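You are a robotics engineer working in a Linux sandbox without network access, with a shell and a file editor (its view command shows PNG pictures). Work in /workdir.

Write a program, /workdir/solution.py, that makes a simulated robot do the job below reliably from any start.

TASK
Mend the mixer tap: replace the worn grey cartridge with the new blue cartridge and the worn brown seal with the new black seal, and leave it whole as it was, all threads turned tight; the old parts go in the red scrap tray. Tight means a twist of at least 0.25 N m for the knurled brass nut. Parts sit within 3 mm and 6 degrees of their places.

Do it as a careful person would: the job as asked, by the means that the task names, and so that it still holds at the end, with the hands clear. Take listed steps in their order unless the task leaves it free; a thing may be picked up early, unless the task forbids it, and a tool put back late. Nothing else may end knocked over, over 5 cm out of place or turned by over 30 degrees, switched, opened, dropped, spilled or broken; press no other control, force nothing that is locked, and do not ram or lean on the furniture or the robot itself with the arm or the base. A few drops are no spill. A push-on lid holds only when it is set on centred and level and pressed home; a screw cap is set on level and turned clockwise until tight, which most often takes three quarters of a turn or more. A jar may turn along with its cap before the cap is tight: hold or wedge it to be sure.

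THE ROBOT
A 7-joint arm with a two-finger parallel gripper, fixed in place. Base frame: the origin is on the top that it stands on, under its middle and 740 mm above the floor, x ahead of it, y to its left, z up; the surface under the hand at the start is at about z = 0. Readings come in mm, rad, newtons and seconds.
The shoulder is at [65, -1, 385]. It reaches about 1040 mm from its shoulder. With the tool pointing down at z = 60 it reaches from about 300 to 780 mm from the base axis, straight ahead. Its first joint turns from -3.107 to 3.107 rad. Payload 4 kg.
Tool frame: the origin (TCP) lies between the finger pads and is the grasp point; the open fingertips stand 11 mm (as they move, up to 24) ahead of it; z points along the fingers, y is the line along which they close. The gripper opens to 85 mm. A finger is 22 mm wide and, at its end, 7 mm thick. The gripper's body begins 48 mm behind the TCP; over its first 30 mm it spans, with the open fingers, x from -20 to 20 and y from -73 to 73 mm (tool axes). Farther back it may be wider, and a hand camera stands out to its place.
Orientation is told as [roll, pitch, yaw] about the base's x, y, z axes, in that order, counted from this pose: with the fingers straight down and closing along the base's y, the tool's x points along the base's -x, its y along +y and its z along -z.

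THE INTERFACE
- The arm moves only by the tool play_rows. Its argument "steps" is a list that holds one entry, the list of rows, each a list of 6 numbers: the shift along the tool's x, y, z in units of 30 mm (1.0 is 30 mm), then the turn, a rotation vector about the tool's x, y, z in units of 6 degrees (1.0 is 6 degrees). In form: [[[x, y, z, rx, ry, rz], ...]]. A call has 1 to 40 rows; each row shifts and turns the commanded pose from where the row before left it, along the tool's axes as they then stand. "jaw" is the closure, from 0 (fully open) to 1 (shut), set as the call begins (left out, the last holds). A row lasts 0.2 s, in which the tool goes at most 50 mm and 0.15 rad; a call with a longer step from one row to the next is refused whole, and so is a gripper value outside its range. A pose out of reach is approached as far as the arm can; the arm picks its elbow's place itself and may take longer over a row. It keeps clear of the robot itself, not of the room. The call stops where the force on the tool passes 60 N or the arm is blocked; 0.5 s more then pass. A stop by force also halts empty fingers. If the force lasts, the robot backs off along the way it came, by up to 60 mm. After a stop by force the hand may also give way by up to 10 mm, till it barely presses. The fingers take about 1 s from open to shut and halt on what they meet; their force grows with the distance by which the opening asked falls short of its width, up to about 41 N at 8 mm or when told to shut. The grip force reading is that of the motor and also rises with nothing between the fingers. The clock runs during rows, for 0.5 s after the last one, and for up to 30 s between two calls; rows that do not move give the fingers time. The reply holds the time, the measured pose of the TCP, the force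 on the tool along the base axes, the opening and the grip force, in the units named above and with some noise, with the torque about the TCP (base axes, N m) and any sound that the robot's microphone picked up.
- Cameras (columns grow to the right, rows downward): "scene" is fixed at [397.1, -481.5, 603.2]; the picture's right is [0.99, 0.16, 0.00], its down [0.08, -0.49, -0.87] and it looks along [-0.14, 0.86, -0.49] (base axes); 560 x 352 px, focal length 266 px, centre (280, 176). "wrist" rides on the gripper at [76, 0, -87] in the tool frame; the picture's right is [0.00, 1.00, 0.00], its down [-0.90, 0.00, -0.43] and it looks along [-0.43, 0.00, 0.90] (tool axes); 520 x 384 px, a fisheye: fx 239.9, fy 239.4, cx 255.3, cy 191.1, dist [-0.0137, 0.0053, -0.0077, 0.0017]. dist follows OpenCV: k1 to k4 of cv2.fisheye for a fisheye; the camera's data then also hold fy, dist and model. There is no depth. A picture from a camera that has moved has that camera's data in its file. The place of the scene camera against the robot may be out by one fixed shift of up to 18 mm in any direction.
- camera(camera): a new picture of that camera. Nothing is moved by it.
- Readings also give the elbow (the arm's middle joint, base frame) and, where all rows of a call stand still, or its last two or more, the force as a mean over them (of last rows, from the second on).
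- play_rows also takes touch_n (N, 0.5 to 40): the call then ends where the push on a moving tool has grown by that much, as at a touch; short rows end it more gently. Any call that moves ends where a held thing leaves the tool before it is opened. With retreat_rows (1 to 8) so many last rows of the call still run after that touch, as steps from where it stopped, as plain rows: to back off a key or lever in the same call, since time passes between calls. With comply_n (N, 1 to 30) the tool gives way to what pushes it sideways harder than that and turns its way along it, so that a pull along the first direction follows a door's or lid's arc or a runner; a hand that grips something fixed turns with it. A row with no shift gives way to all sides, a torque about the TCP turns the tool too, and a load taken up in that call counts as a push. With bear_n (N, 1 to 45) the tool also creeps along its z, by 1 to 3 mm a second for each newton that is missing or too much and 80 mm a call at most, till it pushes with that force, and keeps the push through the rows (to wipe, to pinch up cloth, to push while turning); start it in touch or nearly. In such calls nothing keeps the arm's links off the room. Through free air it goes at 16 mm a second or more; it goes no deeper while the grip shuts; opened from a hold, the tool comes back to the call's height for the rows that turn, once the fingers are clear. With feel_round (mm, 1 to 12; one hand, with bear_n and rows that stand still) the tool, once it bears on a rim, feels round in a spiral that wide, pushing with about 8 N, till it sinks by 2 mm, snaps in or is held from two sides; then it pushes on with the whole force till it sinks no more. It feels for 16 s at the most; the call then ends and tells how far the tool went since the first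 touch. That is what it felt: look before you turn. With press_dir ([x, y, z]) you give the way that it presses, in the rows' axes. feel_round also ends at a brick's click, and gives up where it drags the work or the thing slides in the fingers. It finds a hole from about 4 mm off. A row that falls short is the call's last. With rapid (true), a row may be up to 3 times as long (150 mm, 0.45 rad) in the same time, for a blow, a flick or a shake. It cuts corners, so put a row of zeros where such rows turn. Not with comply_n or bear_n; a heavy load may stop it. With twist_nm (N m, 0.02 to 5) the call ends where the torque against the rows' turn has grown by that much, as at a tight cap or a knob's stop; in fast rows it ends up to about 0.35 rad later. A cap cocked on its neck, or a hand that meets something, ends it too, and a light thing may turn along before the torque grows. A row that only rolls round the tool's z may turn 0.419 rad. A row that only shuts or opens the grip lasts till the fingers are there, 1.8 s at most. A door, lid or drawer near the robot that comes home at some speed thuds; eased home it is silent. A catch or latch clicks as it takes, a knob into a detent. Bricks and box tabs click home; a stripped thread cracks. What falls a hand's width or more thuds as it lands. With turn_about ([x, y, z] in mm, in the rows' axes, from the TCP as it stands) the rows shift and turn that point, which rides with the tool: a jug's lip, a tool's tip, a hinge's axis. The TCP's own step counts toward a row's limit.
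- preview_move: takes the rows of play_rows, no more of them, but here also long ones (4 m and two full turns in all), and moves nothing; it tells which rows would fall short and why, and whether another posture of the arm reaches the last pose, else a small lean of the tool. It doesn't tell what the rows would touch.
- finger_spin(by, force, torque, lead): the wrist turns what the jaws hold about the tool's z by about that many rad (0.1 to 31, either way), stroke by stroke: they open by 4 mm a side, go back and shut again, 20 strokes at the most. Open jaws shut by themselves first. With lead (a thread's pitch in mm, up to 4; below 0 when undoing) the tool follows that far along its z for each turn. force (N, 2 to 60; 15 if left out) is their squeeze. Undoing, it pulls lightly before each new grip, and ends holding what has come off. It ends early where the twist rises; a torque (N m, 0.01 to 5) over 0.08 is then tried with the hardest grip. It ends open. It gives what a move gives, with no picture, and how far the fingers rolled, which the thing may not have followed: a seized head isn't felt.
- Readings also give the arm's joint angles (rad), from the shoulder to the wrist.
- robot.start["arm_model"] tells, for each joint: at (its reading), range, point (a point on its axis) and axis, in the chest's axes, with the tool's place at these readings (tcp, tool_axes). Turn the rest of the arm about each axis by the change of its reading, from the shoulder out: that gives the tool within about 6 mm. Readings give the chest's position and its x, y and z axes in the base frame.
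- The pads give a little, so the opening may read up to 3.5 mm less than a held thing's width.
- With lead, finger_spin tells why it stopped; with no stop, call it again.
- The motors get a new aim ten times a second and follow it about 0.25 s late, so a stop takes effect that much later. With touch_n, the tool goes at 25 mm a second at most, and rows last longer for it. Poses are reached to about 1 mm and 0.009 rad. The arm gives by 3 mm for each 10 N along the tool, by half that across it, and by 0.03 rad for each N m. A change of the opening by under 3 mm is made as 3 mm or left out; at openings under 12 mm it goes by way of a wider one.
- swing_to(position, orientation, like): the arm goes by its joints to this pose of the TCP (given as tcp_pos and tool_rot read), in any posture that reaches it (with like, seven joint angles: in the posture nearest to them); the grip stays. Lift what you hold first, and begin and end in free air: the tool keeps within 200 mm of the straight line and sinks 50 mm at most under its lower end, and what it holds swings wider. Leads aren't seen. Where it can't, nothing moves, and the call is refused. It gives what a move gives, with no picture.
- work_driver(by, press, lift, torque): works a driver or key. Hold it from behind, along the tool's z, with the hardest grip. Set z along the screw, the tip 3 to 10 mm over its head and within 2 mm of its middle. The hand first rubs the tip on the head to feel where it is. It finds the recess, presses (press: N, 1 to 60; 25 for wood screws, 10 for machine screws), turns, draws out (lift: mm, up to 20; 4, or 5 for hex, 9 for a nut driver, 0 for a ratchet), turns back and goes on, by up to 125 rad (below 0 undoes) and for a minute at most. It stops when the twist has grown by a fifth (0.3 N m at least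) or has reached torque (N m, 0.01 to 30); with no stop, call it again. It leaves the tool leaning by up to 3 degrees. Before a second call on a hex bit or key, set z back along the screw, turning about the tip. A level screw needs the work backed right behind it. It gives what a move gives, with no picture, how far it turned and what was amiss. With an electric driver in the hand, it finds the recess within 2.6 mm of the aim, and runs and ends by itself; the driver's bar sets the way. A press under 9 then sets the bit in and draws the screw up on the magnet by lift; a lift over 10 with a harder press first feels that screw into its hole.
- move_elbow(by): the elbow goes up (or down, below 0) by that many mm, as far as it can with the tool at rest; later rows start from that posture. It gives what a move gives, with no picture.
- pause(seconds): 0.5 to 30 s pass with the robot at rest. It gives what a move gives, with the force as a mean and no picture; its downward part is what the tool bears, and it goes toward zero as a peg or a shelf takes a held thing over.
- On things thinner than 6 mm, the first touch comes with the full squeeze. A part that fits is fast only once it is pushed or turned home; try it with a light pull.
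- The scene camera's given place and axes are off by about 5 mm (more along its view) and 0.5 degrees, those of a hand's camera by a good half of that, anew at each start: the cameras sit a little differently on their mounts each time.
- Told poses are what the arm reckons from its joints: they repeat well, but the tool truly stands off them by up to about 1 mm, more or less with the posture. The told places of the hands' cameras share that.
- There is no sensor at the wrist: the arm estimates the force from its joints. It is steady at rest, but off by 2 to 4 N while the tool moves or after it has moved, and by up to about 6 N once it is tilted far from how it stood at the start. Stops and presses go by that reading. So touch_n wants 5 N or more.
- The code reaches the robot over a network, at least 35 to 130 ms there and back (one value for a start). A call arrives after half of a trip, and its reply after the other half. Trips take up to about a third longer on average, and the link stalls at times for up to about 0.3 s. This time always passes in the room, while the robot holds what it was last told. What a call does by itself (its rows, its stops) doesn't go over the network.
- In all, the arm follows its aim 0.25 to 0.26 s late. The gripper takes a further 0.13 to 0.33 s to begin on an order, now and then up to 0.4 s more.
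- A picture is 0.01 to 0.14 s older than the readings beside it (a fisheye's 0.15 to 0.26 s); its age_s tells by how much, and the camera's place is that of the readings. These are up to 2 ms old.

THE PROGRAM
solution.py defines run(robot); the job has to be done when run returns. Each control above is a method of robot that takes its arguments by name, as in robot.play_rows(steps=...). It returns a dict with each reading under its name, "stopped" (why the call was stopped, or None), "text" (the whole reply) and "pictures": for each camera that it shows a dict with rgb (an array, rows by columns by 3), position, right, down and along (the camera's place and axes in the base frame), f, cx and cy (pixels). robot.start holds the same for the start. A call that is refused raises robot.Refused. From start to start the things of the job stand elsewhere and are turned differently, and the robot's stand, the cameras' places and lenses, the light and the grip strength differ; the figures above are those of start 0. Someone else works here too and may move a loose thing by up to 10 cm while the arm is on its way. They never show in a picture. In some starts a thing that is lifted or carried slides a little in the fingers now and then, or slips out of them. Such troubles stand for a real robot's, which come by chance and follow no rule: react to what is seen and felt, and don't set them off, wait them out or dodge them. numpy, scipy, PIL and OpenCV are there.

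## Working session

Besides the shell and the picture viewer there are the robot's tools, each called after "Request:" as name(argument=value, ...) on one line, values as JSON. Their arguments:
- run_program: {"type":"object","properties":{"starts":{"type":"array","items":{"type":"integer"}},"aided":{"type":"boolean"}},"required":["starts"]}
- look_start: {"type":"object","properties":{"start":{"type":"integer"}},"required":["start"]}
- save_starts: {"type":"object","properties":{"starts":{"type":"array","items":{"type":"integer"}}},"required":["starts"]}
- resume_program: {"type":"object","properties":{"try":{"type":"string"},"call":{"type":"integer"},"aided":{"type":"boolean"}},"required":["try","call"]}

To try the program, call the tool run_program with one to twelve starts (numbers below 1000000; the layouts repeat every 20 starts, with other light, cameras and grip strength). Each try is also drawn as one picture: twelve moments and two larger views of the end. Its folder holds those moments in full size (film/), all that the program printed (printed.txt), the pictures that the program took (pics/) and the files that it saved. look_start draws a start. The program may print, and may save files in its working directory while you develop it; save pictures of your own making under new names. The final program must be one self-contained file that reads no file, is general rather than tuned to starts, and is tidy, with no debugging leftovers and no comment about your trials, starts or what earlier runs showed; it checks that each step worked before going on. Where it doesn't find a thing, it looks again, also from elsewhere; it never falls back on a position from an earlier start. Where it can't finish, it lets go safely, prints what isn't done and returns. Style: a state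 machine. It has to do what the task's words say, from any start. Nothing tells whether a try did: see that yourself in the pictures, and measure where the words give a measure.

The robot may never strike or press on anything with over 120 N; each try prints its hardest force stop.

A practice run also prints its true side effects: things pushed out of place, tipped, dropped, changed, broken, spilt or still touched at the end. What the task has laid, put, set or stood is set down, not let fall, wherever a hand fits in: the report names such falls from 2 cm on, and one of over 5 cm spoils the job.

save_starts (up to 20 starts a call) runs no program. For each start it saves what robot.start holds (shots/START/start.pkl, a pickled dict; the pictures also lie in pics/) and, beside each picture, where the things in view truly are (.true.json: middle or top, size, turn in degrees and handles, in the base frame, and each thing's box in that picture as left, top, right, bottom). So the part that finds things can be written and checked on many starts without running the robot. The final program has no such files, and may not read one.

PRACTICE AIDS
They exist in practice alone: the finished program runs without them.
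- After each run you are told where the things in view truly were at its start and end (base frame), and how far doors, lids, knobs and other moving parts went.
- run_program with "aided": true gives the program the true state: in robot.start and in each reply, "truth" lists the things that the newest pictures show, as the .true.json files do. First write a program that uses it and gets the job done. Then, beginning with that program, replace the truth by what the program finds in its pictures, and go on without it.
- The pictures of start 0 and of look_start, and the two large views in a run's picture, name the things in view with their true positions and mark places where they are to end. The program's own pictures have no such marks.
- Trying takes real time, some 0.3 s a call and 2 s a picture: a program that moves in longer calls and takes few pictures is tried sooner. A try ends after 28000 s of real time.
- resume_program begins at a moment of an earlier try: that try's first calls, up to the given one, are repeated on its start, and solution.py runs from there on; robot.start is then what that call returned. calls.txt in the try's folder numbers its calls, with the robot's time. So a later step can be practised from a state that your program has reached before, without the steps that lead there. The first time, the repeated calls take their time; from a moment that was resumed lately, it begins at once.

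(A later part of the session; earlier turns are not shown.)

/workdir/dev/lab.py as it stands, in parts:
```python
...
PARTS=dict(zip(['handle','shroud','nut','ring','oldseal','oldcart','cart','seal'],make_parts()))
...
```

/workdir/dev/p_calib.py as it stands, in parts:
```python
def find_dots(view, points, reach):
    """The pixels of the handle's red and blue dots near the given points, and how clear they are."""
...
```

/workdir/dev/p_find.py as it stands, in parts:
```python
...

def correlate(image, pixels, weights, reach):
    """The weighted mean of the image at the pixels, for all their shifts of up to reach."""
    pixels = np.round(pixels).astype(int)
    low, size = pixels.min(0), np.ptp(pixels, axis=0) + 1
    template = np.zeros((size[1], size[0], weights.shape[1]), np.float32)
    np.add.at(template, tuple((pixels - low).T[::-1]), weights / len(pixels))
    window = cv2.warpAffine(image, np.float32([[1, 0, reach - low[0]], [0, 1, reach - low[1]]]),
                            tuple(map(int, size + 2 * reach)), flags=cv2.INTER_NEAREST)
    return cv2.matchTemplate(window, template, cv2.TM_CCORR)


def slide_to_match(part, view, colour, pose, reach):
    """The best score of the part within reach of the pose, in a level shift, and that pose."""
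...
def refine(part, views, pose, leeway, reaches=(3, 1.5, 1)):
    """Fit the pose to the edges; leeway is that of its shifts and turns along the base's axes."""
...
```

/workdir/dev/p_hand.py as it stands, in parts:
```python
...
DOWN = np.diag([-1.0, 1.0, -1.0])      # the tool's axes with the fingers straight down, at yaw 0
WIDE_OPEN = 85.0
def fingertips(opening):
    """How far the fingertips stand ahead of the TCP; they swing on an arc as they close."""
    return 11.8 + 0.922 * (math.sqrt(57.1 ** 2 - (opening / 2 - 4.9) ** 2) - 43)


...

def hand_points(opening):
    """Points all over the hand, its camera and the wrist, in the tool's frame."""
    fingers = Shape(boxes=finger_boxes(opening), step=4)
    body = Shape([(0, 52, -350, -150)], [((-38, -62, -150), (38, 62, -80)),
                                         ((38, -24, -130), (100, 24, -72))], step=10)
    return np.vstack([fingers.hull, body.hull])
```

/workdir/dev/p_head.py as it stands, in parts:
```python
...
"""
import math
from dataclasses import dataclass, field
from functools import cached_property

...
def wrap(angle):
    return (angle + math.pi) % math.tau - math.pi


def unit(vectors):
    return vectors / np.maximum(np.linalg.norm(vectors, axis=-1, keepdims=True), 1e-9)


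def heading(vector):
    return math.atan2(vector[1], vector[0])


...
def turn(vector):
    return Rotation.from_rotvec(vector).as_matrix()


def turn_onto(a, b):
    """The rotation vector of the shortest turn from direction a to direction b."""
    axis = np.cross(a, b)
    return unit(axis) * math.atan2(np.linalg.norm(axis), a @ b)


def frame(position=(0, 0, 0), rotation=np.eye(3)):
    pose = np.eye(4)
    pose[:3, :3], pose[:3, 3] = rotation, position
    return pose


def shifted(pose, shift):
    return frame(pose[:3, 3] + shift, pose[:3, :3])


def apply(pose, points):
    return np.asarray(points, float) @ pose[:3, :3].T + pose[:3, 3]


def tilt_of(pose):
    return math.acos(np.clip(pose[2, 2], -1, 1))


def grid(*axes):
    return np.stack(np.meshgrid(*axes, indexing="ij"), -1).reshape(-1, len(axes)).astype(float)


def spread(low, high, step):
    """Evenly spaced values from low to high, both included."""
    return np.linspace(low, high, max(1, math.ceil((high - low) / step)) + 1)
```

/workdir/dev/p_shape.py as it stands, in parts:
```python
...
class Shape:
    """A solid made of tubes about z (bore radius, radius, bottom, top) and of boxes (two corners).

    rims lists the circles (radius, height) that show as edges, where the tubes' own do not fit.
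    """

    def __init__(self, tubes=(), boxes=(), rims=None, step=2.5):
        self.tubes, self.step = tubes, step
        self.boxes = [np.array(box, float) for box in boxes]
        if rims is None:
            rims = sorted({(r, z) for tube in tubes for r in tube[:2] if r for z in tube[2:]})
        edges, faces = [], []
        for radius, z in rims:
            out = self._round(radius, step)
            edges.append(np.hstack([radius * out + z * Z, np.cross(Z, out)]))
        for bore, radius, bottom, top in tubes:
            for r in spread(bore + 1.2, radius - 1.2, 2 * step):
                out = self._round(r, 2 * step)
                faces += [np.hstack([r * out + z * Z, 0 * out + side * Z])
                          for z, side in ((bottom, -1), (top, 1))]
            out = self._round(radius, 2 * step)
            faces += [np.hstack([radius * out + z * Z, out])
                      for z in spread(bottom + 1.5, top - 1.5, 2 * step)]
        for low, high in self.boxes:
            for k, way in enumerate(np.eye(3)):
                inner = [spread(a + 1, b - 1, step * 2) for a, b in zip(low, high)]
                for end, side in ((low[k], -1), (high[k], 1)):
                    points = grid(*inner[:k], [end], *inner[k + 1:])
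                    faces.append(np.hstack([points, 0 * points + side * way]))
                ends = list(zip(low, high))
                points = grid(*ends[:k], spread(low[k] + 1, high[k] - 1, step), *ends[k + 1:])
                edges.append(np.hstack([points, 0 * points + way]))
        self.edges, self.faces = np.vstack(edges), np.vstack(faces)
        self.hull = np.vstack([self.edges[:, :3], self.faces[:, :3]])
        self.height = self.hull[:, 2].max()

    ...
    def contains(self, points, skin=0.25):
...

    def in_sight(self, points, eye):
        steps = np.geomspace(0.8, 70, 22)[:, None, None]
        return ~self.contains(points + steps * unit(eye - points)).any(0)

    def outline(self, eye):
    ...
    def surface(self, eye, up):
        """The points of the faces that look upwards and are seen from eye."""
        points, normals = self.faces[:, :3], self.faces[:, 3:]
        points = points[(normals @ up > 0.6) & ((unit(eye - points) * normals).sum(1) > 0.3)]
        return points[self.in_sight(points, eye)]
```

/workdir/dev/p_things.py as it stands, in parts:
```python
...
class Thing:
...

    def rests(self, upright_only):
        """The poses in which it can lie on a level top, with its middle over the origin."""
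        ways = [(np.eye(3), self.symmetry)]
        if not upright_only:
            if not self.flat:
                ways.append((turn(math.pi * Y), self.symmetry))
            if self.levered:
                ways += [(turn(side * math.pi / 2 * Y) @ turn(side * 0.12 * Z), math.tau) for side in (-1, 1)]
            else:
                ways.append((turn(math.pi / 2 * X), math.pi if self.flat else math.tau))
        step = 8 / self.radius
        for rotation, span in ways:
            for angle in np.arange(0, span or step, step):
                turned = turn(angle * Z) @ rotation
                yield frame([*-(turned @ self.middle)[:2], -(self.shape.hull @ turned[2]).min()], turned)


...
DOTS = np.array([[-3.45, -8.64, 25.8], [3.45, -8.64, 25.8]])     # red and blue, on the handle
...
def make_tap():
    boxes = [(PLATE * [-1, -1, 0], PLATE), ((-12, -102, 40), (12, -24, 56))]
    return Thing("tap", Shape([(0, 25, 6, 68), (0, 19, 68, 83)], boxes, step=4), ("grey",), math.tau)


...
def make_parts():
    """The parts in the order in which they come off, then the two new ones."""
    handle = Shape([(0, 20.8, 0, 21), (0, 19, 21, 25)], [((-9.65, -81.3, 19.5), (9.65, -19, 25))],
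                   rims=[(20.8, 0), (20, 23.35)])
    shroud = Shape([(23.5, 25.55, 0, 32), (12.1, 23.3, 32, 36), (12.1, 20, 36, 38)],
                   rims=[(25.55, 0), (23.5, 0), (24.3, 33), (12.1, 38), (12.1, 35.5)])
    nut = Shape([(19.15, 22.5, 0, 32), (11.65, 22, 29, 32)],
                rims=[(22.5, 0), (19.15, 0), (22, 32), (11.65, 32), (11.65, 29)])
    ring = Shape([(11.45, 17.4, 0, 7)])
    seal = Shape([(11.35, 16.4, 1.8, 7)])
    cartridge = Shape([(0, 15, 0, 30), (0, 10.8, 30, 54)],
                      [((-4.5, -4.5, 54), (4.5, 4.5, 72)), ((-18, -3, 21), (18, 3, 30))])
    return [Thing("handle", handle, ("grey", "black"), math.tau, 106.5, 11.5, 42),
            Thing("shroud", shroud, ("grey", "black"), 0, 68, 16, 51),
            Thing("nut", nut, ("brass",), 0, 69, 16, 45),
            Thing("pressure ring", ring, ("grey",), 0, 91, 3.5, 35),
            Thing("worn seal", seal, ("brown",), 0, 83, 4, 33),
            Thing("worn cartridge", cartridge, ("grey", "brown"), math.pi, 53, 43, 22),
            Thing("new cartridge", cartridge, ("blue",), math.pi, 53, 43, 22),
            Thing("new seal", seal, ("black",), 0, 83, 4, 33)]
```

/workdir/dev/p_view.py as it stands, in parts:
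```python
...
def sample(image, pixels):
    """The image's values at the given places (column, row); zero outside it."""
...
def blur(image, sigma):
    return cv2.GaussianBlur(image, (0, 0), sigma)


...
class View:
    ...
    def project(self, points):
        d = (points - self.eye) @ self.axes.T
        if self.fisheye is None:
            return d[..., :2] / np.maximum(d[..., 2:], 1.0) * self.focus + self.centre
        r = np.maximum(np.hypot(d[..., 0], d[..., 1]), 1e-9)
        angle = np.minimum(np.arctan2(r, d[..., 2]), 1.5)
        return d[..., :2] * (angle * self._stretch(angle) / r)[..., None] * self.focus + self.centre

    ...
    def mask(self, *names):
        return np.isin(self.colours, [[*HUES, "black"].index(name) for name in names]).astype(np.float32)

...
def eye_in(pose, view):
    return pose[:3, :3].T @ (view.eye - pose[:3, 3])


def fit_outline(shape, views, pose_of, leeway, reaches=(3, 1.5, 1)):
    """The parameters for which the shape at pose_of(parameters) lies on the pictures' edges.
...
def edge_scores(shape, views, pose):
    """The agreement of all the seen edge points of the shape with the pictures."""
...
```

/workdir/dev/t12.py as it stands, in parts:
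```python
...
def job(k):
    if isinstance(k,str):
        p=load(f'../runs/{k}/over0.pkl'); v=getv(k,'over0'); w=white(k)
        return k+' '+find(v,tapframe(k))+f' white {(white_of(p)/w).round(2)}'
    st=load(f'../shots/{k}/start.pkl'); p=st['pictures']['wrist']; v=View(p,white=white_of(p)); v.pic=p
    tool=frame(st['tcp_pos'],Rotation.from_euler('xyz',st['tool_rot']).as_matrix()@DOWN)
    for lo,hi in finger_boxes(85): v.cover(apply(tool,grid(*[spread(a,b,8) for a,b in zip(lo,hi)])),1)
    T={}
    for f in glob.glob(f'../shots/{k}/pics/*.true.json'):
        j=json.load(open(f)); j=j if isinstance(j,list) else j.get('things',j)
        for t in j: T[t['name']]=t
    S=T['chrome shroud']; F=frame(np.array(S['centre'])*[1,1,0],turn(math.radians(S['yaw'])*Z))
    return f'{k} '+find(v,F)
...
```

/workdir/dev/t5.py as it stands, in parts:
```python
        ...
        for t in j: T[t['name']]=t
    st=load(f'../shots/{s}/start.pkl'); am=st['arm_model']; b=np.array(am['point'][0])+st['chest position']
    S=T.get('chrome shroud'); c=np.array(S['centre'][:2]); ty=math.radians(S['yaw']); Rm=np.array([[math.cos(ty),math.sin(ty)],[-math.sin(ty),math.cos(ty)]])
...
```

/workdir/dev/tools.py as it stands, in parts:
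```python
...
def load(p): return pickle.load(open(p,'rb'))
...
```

View /tmp/a.png

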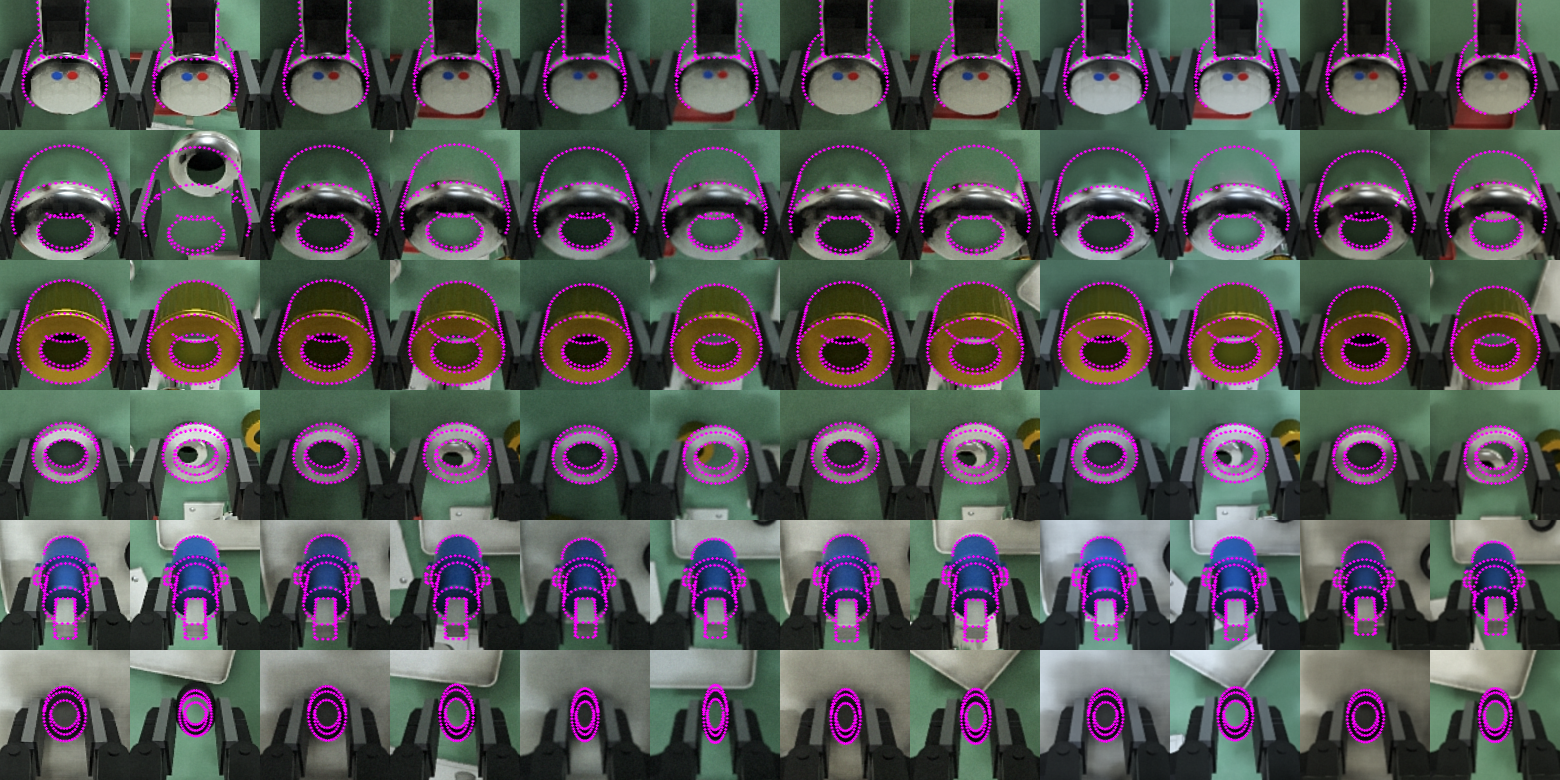

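```bash
cd /workdir/dev; python - <<'EOF'
import pickle,numpy as np
print({(tuple(np.round(np.array(d['chest position'])+d['arm_model']['point'][0])), round(d['chest position'][2])) for d in (pickle.load(open(f'../shots/{k}/start.pkl','rb')) for k in range(20))})
s=open('p_shape.py').read()
s=s.replace('''    rims lists the circles (radius, height) that show as edges, where the tubes' own do not fit.
''','''    rims lists the circles (radius, height) that show as edges, where the tubes' own do not fit.
    The sides of a shiny shape mirror the table and so do not show its colour.
''')
s=s.replace("rims=None, step=2.5):\n        self.tubes, self.step = tubes, step","rims=None, shiny=False, step=2.5):\n        self.tubes, self.shiny, self.step, self.screens = tubes, shiny, step, ()")
s=s.replace('''    def in_sight(self, points, eye):
        steps = np.geomspace(0.8, 70, 22)[:, None, None]
        return ~self.contains(points + steps * unit(eye - points)).any(0)
''','''    def screened(self, other, height):
        """The same shape, partly hidden by another one whose foot is at that height."""
        twin = copy.copy(self)
        twin.screens += ((other, height * Z),)
        return twin

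    def in_sight(self, points, eye):
        rays = points + np.geomspace(0.8, 70, 22)[:, None, None] * unit(eye - points)
        hidden = self.contains(rays)
        for screen, foot in self.screens:
            hidden |= screen.contains(rays - foot)
        return ~hidden.any(0)
''')
s=s.replace('''        """The points of the faces that look upwards and are seen from eye."""
        points, normals = self.faces[:, :3], self.faces[:, 3:]
        points = points[(normals @ up > 0.6) & ((unit(eye - points) * normals).sum(1) > 0.3)]
''','''        """The points of the faces that show the shape's colour to the eye."""
        points, normals = self.faces[:, :3], self.faces[:, 3:]
        facing = (unit(eye - points) * normals).sum(1) > 0.3
        points = points[facing & ((normals @ up > 0.6) | (not self.shiny))]
''')
open('p_shape.py','w').write(s)
s=open('p_head.py').read()
s=s.replace("import math\nfrom dataclasses import dataclass, field","import copy\nimport math\nfrom dataclasses import dataclass, replace")
s=s.replace('''def turn_onto(a, b):
    """The rotation vector of the shortest turn from direction a to direction b."""
    axis = np.cross(a, b)
    return unit(axis) * math.atan2(np.linalg.norm(axis), a @ b)
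''','''def angle_between(a, b):
    return math.atan2(np.linalg.norm(np.cross(a, b)), a @ b)


def turn_onto(a, b):
    """The rotation vector of the shortest turn from direction a to direction b."""
    return unit(np.cross(a, b)) * angle_between(a, b)


def apart(a, b):
    """The level distance between two points."""
    return math.hypot(a[0] - b[0], a[1] - b[1])
''')
s=s.replace('''def tilt_of(pose):
    return math.acos(np.clip(pose[2, 2], -1, 1))
''','''def relative(base, pose):
    """The pose in the frame of base."""
    return np.linalg.solve(base, pose)


def turned(pose, rotation, pivot):
    return frame(pivot + rotation @ (pose[:3, 3] - pivot), rotation @ pose[:3, :3])


def tilt_of(pose):
    return angle_between(pose[:3, 2], Z)
''')
open('p_head.py','w').write(s)
s=open('p_things.py').read()
s=s.replace("rims=[(20.8, 0), (20, 23.35)])","rims=[(20.8, 0), (20, 23.35)], shiny=True)").replace("(12.1, 38), (12.1, 35.5)])","(12.1, 38), (12.1, 35.5)], shiny=True)").replace("(11.65, 32), (11.65, 29)])","(11.65, 32), (11.65, 29)], shiny=True)").replace("Shape([(11.45, 17.4, 0, 7)])","Shape([(11.45, 17.4, 0, 7)], shiny=True)")
s=s.replace('''    return Thing("tap", Shape([(0, 25, 6, 68), (0, 19, 68, 83)], boxes, step=4), ("grey",), math.tau)''','''    body = Shape([(15.3, 25, 6, 68), (15.3, 19, 68, 83)], boxes, shiny=True, step=4)
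    return Thing("tap", body, ("grey",), math.tau)''')
i=s.index("    def rests(self"); j=s.index("PLATE = ")
s=s[:i]+'''    def ups(self):
        """The directions in its frame that can point up when it rests: upright, on its side, over."""
        if self.levered:
            return [Z, unit(X - 0.13 * Y), unit(-X - 0.13 * Y), -Z]
        return [Z, Y] if self.flat else [Z, Y, -Z]

    def rests(self, upright_only):
        """The poses in which it can lie on a level top, with its middle over the origin."""
        step = 8 / self.radius
        for up in self.ups()[:1 if upright_only else None]:
            rotation = turn(math.pi * Y if up[2] < 0 else turn_onto(up, Z))
            span = self.symmetry if up[2] else math.pi if self.flat else math.tau
            for angle in np.arange(0, span or step, step):
                pose = turn(angle * Z) @ rotation
                yield frame([*-(pose @ self.middle)[:2], -(self.shape.hull @ up).min()], pose)


'''+s[j:]
open('p_things.py','w').write(s)
EOF
cat > t17.py <<'EOF'
from lab import *
for d,k,p in pickle.load(open('fallen.pkl','rb')):
    if tilt_of(p)>1 and tilt_of(p)<2: print(d,k,p[2,:3],'low %.1f'%apply(p,PARTS[k].shape.hull)[:,2].min())
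EOF
python t17.py; sed -n 30,110p p_find.py
```

```text
{((np.float64(60.0), np.float64(0.0), np.float64(256.0)), 385), ((np.float64(60.0), np.float64(-0.0), np.float64(257.0)), 385)}
019_start28 handle [ 0.99 -0.04  0.12] low -0.1
019_start38 handle [ 0.98  0.11 -0.14] low -2.8
019_start27 shroud [0.   1.   0.01] low 0.6
019_start37 nut [0.04 1.   0.02] low 3.5
019_start27 ring [-0.  1.  0.] low -0.8
019_start33 ring [-0.01  1.   -0.02] low -0.1
019_start27 seal [-0.  1.  0.] low -1.4
019_start27 oldseal [-0.    1.   -0.05] low -1.3
019_start27 cart [-0.08  1.    0.02] low 3.1
019_start28 cart [-0.13  0.99  0.04] low -2.0
019_start32 cart [-0.05  0.99  0.11] low -1.7
019_start34 cart [0.25 0.97 0.  ] low -2.6
019_start27 oldcart [-0.42  0.91  0.02] low -3.4
019_start28 oldcart [-0.11  0.99  0.03] low -3.2
019_start32 oldcart [ 0.07  1.   -0.01] low -1.3
019_start34 oldcart [-0.14  0.99 -0.  ] low 0.2
def refine(part, views, pose, leeway, reaches=(3, 1.5, 1)):
    """Fit the pose to the edges; leeway is that of its shifts and turns along the base's axes."""
    middle = apply(pose, part.middle)

    def pose_of(values):
        rotation = turn(values[3:])
        return frame(middle + values[:3] + rotation @ (pose[:3, 3] - middle), rotation @ pose[:3, :3])

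    return pose_of(fit_outline(part.shape, views, pose_of, np.array(leeway, float), reaches))


def likeness(part, views, pose):
    """How well the part at that pose explains the pictures, by edges and colour; 1 at the most."""
    edges = edge_scores(part.shape, views, pose)
    colour = np.concatenate([
        sample(view.mask(*part.colours),
               view.project(apply(pose, part.shape.surface(eye_in(pose, view), pose[2, :3]))))
        for view in views])
    return edges.sum() / (len(edges) + 20) * colour.sum() / (len(colour) + 1)


def candidates(part, view, spots, reach, upright_only=False):
    """The poses that match best near the spots, as (score, pose), the best first."""
    colour, rests = view.mask(*part.colours), list(part.rests(upright_only))
    found = [slide_to_match(part, view, colour, shifted(rest, spot), reach)
             for spot in spots for rest in rests]
    return sorted(found, key=lambda item: -item[0])


def likely_spots(thing, view, count, mask=None):
    """The places on the table where the picture has a patch of the thing's size and colour."""
    mask = view.mask(*thing.colours) if mask is None else mask
    cell, steps = 5, np.arange(-140, 141)
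    points = view.eye * [1, 1, 0] + grid(steps * cell, steps * cell, [thing.middle[2] / 2])
    chart = sample(mask, view.project(points)).reshape(len(steps), -1)
    patch = blur(chart, 0.6 * thing.radius / cell) - blur(chart, 1.2 * thing.radius / cell)
    peaks = (patch == cv2.dilate(patch, np.ones((7, 7)))) & (patch > 0.03)
    return points[peaks.ravel()][np.argsort(-patch[peaks])[:count]] * [1, 1, 0]


def distinct(part, found, count, distance, angle=math.pi):
    """The first so many of the poses that differ from all before them in place or tilt."""
    kept = []
    for _, pose in found:
        if len(kept) < count and all(
                np.linalg.norm(apply(pose, part.middle)[:2] - apply(other, part.middle)[:2]) > distance
                or pose[:3, 2] @ other[:3, 2] < math.cos(angle) for other in kept):
            kept.append(pose)
    return kept


def identify(part, views, spot, reach):
    """The likeness and pose of the part near the spot, however it lies, from two or more views."""
    best = (0.0, None)
    for view in views:
        for pose in distinct(part, candidates(part, view, [spot], reach), 5, 6, 0.5):
            pose = refine(part, views, pose, [4, 4, 4, 0.15, 0.15, 0.15], (6, 3, 2, 1))
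            best = max(best, (likeness(part, views, pose), pose), key=lambda item: item[0])
    return best
```

```bash
cd /workdir/dev; sed -i 's/unit(X - 0.13 \* Y), unit(-X - 0.13 \* Y)/unit(X + 0.14 * Y), unit(0.14 * Y - X)/' p_things.py
python - <<'EOF'
s=open('p_find.py').read()
i=s.index('def refine(')
s=s[:i].replace('part','thing')+'''def refine(thing, views, pose, leeway, reaches=(3, 1.5, 1)):
    """Fit the pose to the edges; leeway is that of its shifts and turns along the base's axes."""
    middle = apply(pose, thing.middle)

    def pose_of(values):
        return shifted(turned(pose, turn(values[3:]), middle), values[:3])

    return pose_of(fit_outline(thing.shape, views, pose_of, np.array(leeway, float), reaches))


def likeness(thing, views, pose):
    """How well the thing at that pose explains the pictures, by its edges and its colour."""
    edges = edge_scores(thing.shape, views, pose)
    colour = np.concatenate([
        sample(view.mask(*thing.colours),
               view.project(apply(pose, thing.shape.surface(eye_in(pose, view), pose[2, :3]))))
        for view in views])
    score = edges.sum() / (len(edges) + 20) * colour.sum() / (len(colour) + 1)
    if thing.name == "handle" and pose[2, 2] > 0.7:
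        clearest = max(find_dots(view, apply(pose, DOTS), 4)[1] for view in views)
        score *= 1.3 if clearest > 0.1 else 0.5
    return score


def candidates(thing, view, spots, reach, upright_only=False):
    """The poses that match best near the spots, as (score, pose), the best first."""
    colour, rests = view.mask(*thing.colours), list(thing.rests(upright_only))
    found = [slide_to_match(thing, view, colour, shifted(rest, spot), reach)
             for spot in spots for rest in rests]
    return sorted(found, key=lambda item: -item[0])


def distinct(thing, found, count, distance, angle=math.pi):
    """The first so many of the candidates that differ from all before them in place or tilt."""
    kept = []
    for score, pose in found:
        if len(kept) < count and all(
                apart(apply(pose, thing.middle), apply(other, thing.middle)) > distance
                or angle_between(pose[:3, 2], other[:3, 2]) > angle for _, other in kept):
            kept.append((score, pose))
    return kept


def likely_spots(thing, view):
    """The places on the table where the picture has a patch of the thing's size and colour."""
    cell, steps = 5, np.arange(-140, 141)
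    points = view.eye * [1, 1, 0] + grid(steps * cell, steps * cell, [thing.middle[2] / 2])
    colour = sample(view.mask(*thing.colours), view.project(points)).reshape(len(steps), -1)
    patch = blur(colour, 0.6 * thing.radius / cell) - blur(colour, 1.2 * thing.radius / cell)
    peaks = (patch == cv2.dilate(patch, np.ones((7, 7)))) & (patch > 0.02)
    return points[peaks.ravel()][np.argsort(-patch[peaks])] * [1, 1, 0]


def identify(part, views, spots, reach, upright_only=False):
    """The likeness and pose of the part near the spots, from two or more views."""
    best = (0.0, None)
    for view in views:
        for _, pose in distinct(part, candidates(part, view, spots, reach, upright_only), 5, 6, 0.5):
            pose = refine(part, views, pose, [4, 4, 4, 0.15, 0.15, 0.15], (6, 3, 2, 1))
            best = max(best, (likeness(part, views, pose), pose), key=lambda item: item[0])
    return best


def at_rest(part, views, pose, floor):
    """The pose made exact, if the part lies squarely on a top of that height; else as it is."""
    up = pose[2, :3]
    rests = part.ups() if part.levered else [Z, -Z, unit(up * [1, 1, 0])]
    rest = min(rests, key=lambda way: angle_between(way, up))
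    square = turned(pose, turn(turn_onto(pose[:3, :3] @ rest, Z)), apply(pose, part.middle))
    gap = apply(square, part.shape.hull)[:, 2].min() - floor
    if angle_between(rest, up) > 0.25 or abs(gap) > 4:
        return pose
    square = refine(part, views, shifted(square, -gap * Z), SLIDING)
    return square if likeness(part, views, square) > 0.85 * likeness(part, views, pose) else pose


def fit_in_hand(part, view, tool, held, opening):
    """The part's shift along the tool's x and y and its turn about its axis, against held."""
    waist = apply(held, part.waist * Z)
    squashed = np.diag([1, min(1, (opening + 1) / part.width), 1])

    def pose_of(values):
        return tool @ shifted(turned(held, squashed @ turn(values[2] * held[:3, 2]), waist), [*values[:2], 0])

    values = fit_outline(part.shape, [view], pose_of, np.array([3, 1, 0.1 * (part.symmetry > 0)]), (7, 4, 2, 1.2))
    return values, likeness(part, [view], pose_of(values))
'''
s=s.replace("def correlate(",'''SLIDING = (2, 2, 0, 0, 0, 0.1)      # the leeway of a thing that lies on a known top


def correlate(''')
open('p_find.py','w').write(s)
EOF
cat > p_arm.py <<'EOF'


# ---------------------------------------------------------------- the arm

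SHOULDER = np.array([60.0, 0.0, 385.0])
WRIST = 309.5               # how far the wrist lies behind the TCP
REACH = (252.0, 722.0)      # the wrist's least and greatest distance from the shoulder


class Slipped(Exception):
    """The part has left the fingers."""


class Failed(Exception):
    """The job cannot go on."""


def attitude(yaw, lean=np.zeros(3)):
    """The tool's axes: fingers down at that yaw, then leaned by a level rotation vector."""
    return turn(lean) @ turn(yaw * Z) @ DOWN


def yaw_and_lean(tool):
    lean = turn_onto(-Z, tool[:3, 2])
    return heading(turn(-lean) @ -tool[:3, 0]), lean


def wrist_of(tool):
    return tool[:3, 3] - WRIST * tool[:3, 2] - SHOULDER


def twist_of(tool):
    """About the angle of the arm's last joint at that pose."""
    return wrap(yaw_and_lean(tool)[0] + math.pi - heading(wrist_of(tool)))


def in_reach(tool):
    return REACH[0] <= np.linalg.norm(wrist_of(tool)) <= REACH[1] and abs(twist_of(tool)) < 2.7


def leaned_into_reach(tool):
    """The pose, leaned about its TCP as little as the arm needs to get there."""
    for _ in range(60):
        wrist = wrist_of(tool)
        length = np.linalg.norm(wrist)
        if REACH[0] <= length <= REACH[1]:
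            break
        way = unit(np.cross(Z, wrist)) * (1 if length < REACH[0] else -1)
        tool = turned(tool, turn(0.01 * way), tool[:3, 3])
    return tool


class Arm:
    """Moves the tool. It keeps the last reply and the pose that the tool was last told (aim)."""

    def __init__(self, robot):
        self.robot, self.reply = robot, robot.start
        self.aim = self.tool
        self.holding = False

    @property
    def tool(self):
        rotation = Rotation.from_euler("xyz", self.reply["tool_rot"]).as_matrix() @ DOWN
        return frame(self.reply["tcp_pos"], rotation)

    @property
    def opening(self):
        return self.reply["width"]

    @property
    def stopped(self):
        return self.reply["stopped"] or ""

    def play(self, rows, **options):
        self.reply = self.robot.play_rows(steps=[np.asarray(rows, float).tolist()], **options)
        if self.holding and ("left the tool" in self.stopped or self.opening < 5):
            self.holding, self.aim = False, self.tool
            raise Slipped

    def line(self, start, goal, step, turn_step=0.14):
        """The poses on the straight way to the goal, turning the way that the last joint can."""
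        (yaw, lean), (_, last_lean) = yaw_and_lean(start), yaw_and_lean(goal)
        joint = self.reply["joint angles"][6] if start is self.aim else 0.0
        swing = twist_of(goal) - joint - wrap(twist_of(start) - joint)
        swing += wrap(heading(wrist_of(goal)) - heading(wrist_of(start)))
        shift, leaning = (goal - start)[:3, 3], last_lean - lean
        count = max(np.linalg.norm(shift) / step, math.hypot(swing, np.linalg.norm(leaning)) / turn_step)
        return [frame(start[:3, 3] + share * shift, attitude(yaw + share * swing, lean + share * leaning))
                for share in spread(0, 1, 1 / max(count, 1))[1:]]

    def rows_through(self, poses):
        steps = [relative(a, b) for a, b in zip([self.aim, *poses], poses)]
        return [[*step[:3, 3] / 30, *Rotation.from_matrix(step[:3, :3]).as_rotvec() / math.radians(6)]
                for step in steps]

    def follow(self, poses, **options):
        """Go through the poses; the result tells whether the tool got to the last one."""
        for first in range(0, len(poses), 40):
            some = poses[first:first + 40]
            self.play(self.rows_through(some), **options)
            if self.stopped or "out of reach" in self.reply["text"]:
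                way = unit((some[-1] - self.aim)[:3, 3])
                on_line = shifted(self.aim, way * (way @ (self.tool - self.aim)[:3, 3]))
                self.aim = on_line if "row's line" in self.stopped else self.tool
                return False
            self.aim = some[-1]
        return True

    def move(self, goal, step=30.0, **options):
        return self.follow(self.line(self.aim, goal, step), **options)

    def shift(self, shift, step=30.0, **options):
        return self.move(shifted(self.aim, shift), step, **options)

    def settle(self, goal, tolerance=0.4):
        """Go to the goal and take out what friction in the joints leaves over."""
        self.move(goal)
        for _ in range(4):
            miss = relative(goal, self.tool)
            angles = Rotation.from_matrix(miss[:3, :3]).as_rotvec()
            if np.abs(miss[:3, 3]).max() < tolerance and np.abs(angles).max() < 0.01:
                break
            self.aim = goal @ frame(0.8 * miss[:3, 3], turn(0.8 * angles))
            self.move(goal)

    def roll(self, angle, rise=0.0, step=0.3, **options):
        """Turn the downward tool anticlockwise, as seen from above, and lift it meanwhile."""
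        count = math.ceil(abs(angle) / step)
        self.play([[0, 0, -rise / 30 / count, 0, 0, -angle / math.radians(6) / count]] * count, **options)
        self.aim = self.tool if self.stopped else self.aim @ frame(-rise * Z, turn(-angle * Z))

    def bear(self, force, twists=(0, 0, 0), **options):
        """Push along the tool with that force, while it turns about its axis by these angles."""
        before = self.tool
        self.play([[0, 0, 0, 0, 0, twist / math.radians(6)] for twist in twists], bear_n=force, **options)
        self.aim = shifted(self.aim, (self.tool - before)[:3, 3])

    def open(self, opening):
        self.holding = False
        self.play([[0] * 6], jaw=float(np.clip(1 - opening / WIDE_OPEN, 0, 1)))

    def shut(self):
        self.play([[0] * 6], jaw=1.0)

    def can_follow(self, poses):
        steps = [np.asarray(self.rows_through(poses)).tolist()]
        return not self.robot.preview_move(steps=steps)["would fall short"]

    def raise_elbow(self):
        """Bring the elbow back up after rolls have swung it aside, so that poses repeat well."""
        if abs(self.reply["joint angles"][2]) > 0.12:
            like = [heading(wrist_of(self.aim)), 0.7, 0.0, 1.6, 0.0, 0.85, twist_of(self.aim)]
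            orientation = Rotation.from_matrix(self.aim[:3, :3] @ DOWN).as_euler("xyz")
            try:
                self.reply = self.robot.swing_to(position=self.aim[:3, 3].tolist(),
                                                 orientation=orientation.tolist(), like=like)
            except self.robot.Refused:
                self.reply = self.robot.move_elbow(by=300)

    def picture(self):
        """A picture from the hand's camera, once the arm has come to rest."""
        self.play([[0] * 6])
        return self.robot.camera(camera="wrist")["pictures"]["wrist"]
EOF
cat > p_chart.py <<'EOF'


# ---------------------------------------------------------------- room to move

class Chart:
    """The heights of what stands on the table round the tap, as seen from above."""

    CELL, HALF = 2.0, 400

    def __init__(self, centre):
        self.corner = centre[:2] - self.CELL * self.HALF
        self.heights = np.zeros((2 * self.HALF, 2 * self.HALF), np.float32)

    def _cells(self, points):
        cells = np.clip(np.round((points[..., :2] - self.corner) / self.CELL), 0, 2 * self.HALF - 1)
        return cells[..., 0].astype(int), cells[..., 1].astype(int)

    def _disc(self, radius):
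        return cv2.getStructuringElement(cv2.MORPH_ELLIPSE, (2 * round(radius / self.CELL) + 1,) * 2)

    def at(self, points):
        return self.heights[self._cells(points)]

    def clearance(self, points):
        return (points[:, 2] - self.at(points)).min()

    def including(self, things, margin=0.0):
        """A chart with these things on it too, and with all on it grown sideways by margin."""
        heights = np.zeros_like(self.heights)
        for thing in things:
            points = apply(thing.pose, thing.shape.hull)
            np.maximum.at(heights, self._cells(points), points[:, 2])
        chart = copy.copy(self)
        heights = np.maximum(self.heights, cv2.morphologyEx(heights, cv2.MORPH_CLOSE, np.ones((6, 6))))
        chart.heights = cv2.dilate(heights, self._disc(margin))
        return chart

    def mark_clutter(self, views, known):
        """Mark where no view shows the bare table or a known thing; the wider a patch, the higher."""
        steps = np.arange(2 * self.HALF) * self.CELL
        points = grid(steps, steps, [0]) + [*self.corner, 0]
        free = self.including(known, 8).heights > 0
        for view in views:
            free |= sample(view.mask("green"), view.project(points)).reshape(free.shape) > 0.5
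        clutter = cv2.morphologyEx((~free).astype(np.uint8), cv2.MORPH_OPEN, self._disc(10))
        depth = cv2.distanceTransform(clutter, cv2.DIST_L2, 5) * self.CELL
        self.heights = np.minimum(15 * clutter + 2 * depth, 260).astype(np.float32)


BITE = 9.0              # how far the fingertips reach past the middle of a grip
PLAY = 14.0             # by how much the fingers open beyond a part's width
SQUARE = 0.06           # the greatest slant of a part in the fingers at which it is fitted


@dataclass
class Grip:
    tool: np.ndarray
    width: float
    up: np.ndarray      # the direction in the part's frame that is to point up when it is set down


def next_up(part, tool):
    """The part's direction that is to point up next, on the way to standing upright."""
    rotation = part.pose[:3, :3]
    if part.flat:
        return Z if rotation[:, 2] @ (tool[:3, 0] * 0.2 - tool[:3, 2]) > 0 else -Z
    if tilt_of(part.pose) < 2.2:
        return Z
    return part.ups()[1] if part.levered else unit(rotation.T @ tool[:3, 0] * [1, 1, 0])


def grips(part, yaw, to_stand, chart):
    """The grips for which the hand has room, the most convenient first.

    yaw is the one preferred. If the part is to stand upright afterwards, the hand leans so that as
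    much as possible of the turn is already made.
    """
    axis, options = part.pose[:3, 2], []
    for swing in np.arange(-12, 12) * math.pi / 12:
        across = attitude(yaw + swing)[:, 1]
        ways = [(unit(across - (across @ axis) * axis), part.width, part.waist + rise, 0.1 * rise)
                for rise in (0, 4)[:2 - part.flat]]
        if part.levered:
            ways.append((axis * np.sign(across @ axis), part.shape.height, part.middle[2], 0))
        for (closing, width, waist, cost), pitch in product(ways, (0, .05, .11, .18, .3, .45)):
            for side in (1, -1)[:1 + (pitch > 0)]:
                if angle_between(closing, across) > 0.2:
                    continue
                ahead = turn(side * pitch * closing) @ unit(closing[2] * closing - Z)
                tool = frame(apply(part.pose, waist * Z) + (BITE - fingertips(width)) * ahead,
                             np.column_stack([np.cross(closing, ahead), closing, ahead]))
                up = next_up(part, tool) if to_stand else part.pose[2, :3]
                slant = angle_between(-ahead, part.pose[:3, :3] @ up)
                camera_under = slant > 0.5 and tool[:3, 0] @ part.pose[:3, :3] @ up < -0.3
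                if not camera_under:
                    options.append((cost + 8 * slant + 0.5 * abs(swing), Grip(tool, width, up)))
    for least_bite in (7, 2):
        for _, grip in sorted(options, key=lambda option: option[0]):
            hand = np.vstack([hand_points(grip.width + 3), hand_points(grip.width + PLAY + 3)])
            lift = max(0.0, 0.7 - chart.clearance(apply(grip.tool, hand)))
            tool = shifted(grip.tool, lift * grip.tool[:3, 2] / grip.tool[2, 2])
            bite = BITE - lift
            if (bite >= (least_bite if not part.flat else least_bite / 2.5) and in_reach(tool)
                    and chart.clearance(apply(tool, hand)) > 0
                    and not part.shape.contains(apply(relative(part.pose, tool), hand), 0).any()):
                yield replace(grip, tool=tool)


def set_downs(part, held, grip, spots, floor, yaw, chart):
    """The tool's poses that put the held part down on one of the spots, the most convenient first.

    Where grip.up cannot be brought quite upright, the part tips the rest of the way by itself.
    """
    body = apply(held, part.shape.hull)
    hand = np.vstack([hand_points(grip.width), hand_points(grip.width + PLAY + 6)])
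    options = []
    for swing in np.arange(-6, 6) * math.pi / 6:
        upright = attitude(yaw + swing)
        lean = turn_onto(upright @ held[:3, :3] @ grip.up, Z)
        needed = np.linalg.norm(lean)
        for angle in {min(needed, most) for most in (1.2, 1.05, 0.9)}:
            rotation = attitude(yaw + swing, unit(lean) * angle)
            lowest = (body @ rotation[2]).min()
            gap = max(0.0, lowest + 0.7 - (hand @ rotation[2]).min())
            if needed - angle < (0.75 if part.radius < 30 or part.levered else 0.4) and gap < 14:
                offset = [*-(rotation @ apply(held, part.middle))[:2], floor + gap - lowest]
                options += [(cost + 20 * abs(swing) + 400 * (needed - angle) + 10 * gap, rotation, spot + offset)
                            for cost, spot in spots]
    for _, rotation, position in sorted(options, key=lambda option: option[0]):
        tool = frame(position, rotation)
        if chart.clearance(apply(tool, np.vstack([body, hand]))) > -0.5 and in_reach(tool):
            yield tool
EOF
sed -i 's/^from functools import cached_property/from functools import cache, cached_property\nfrom itertools import islice, product/' p_head.py
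python - <<'EOF'
s=open('/workdir/dev/p_hand.py').read()
s=s.replace("def hand_points(opening):","@cache\ndef hand_points(opening):")
open('/workdir/dev/p_hand.py','w').write(s)
EOF
grep -h -i -E "row's line|out of reach" -r ../runs/*/log.txt ../runs/*/printed.txt | cut -c1-400 | sort | uniq | head -8; grep -h "would fall short" ../runs/019_start23/log.txt | cut -c1-900; grep -n "feel_round\|bear_n" e*.py | cut -c1-220
```

```text
   TEXT carry ['out of reach, approached as far as the arm can: row 6 (row 6: joint 4 at its end (1 is at the shoulder); short by 4.0 mm and 0.0 rad)']
   | joint angles: [0.489, 1.183, 0.796, 1.543, -1.035, 0.88, -0.997] | joints allow a turn about the tool's z of: [2.094, -5.585] | stopped in row 12: the force on the tool changed by as much as was asked; the commanded pose now lies on the row's line, as far along as the tool got
   | joint angles: [0.55, 1.084, 0.738, 1.836, -1.129, 0.716, -0.826] | joints allow a turn about the tool's z of: [2.269, -5.76] | stopped in row 11: the force on the tool changed by as much as was asked; the commanded pose now lies on the row's line, as far along as the tool got
pull t 213.0 p [486.5, 212.8, 104.0] e [0. 0. 0.] rot [0.0, -0.004, -0.121] F [-1.4, -0.3, -0.7] T [-0.16, 0.2, 0.15] w 44.8 ff 27.1 stopped in row 4: the force on the tool changed by as much as was asked; the commanded pose now lies on the row's line, as far along as the tool got
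pull t 246.4 p [486.0, 213.0, 105.5] e [0. 0. 0.] rot [0.0, -0.005, -0.132] F [0.0, -1.7, 0.8] T [0.19, -0.15, 0.09] w 44.8 ff 27.5 stopped in row 4: the force on the tool changed by as much as was asked; the commanded pose now lies on the row's line, as far along as the tool got
touch t 47.7 p [595.1, 27.9, 25.7] e [0. 0. 0.] rot [-0.002, -0.003, 1.447] F [2.7, -1.0, 0.6] T [-0.14, 0.4, 0.08] w 42.1 ff 27.1 stopped in row 12: the force on the tool changed by as much as was asked; the commanded pose now lies on the row's line, as far along as the tool got
touch t 73.0 p [516.3, 37.7, 27.6] e [0. 0. 0.] rot [0.0, 0.0, 1.452] F [2.2, 0.6, 1.6] T [-0.1, 0.29, 0.07] w 50.8 ff 27.8 stopped in row 11: the force on the tool changed by as much as was asked; the commanded pose now lies on the row's line, as far along as the tool got
{'stopped': None, 'text': 'would fall short: row 3 (row 3: joint 4 at its end (1 is at the shoulder); short by 249.0 mm and 0.0 rad; no clear posture reaches the last pose from here)', 'would fall short': 'row 3 (row 3: joint 4 at its end (1 is at the shoulder); short by 249.0 mm and 0.0 rad; no clear posture reaches the last pose from here)', 'truth': [], 'pictures': {}}
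```

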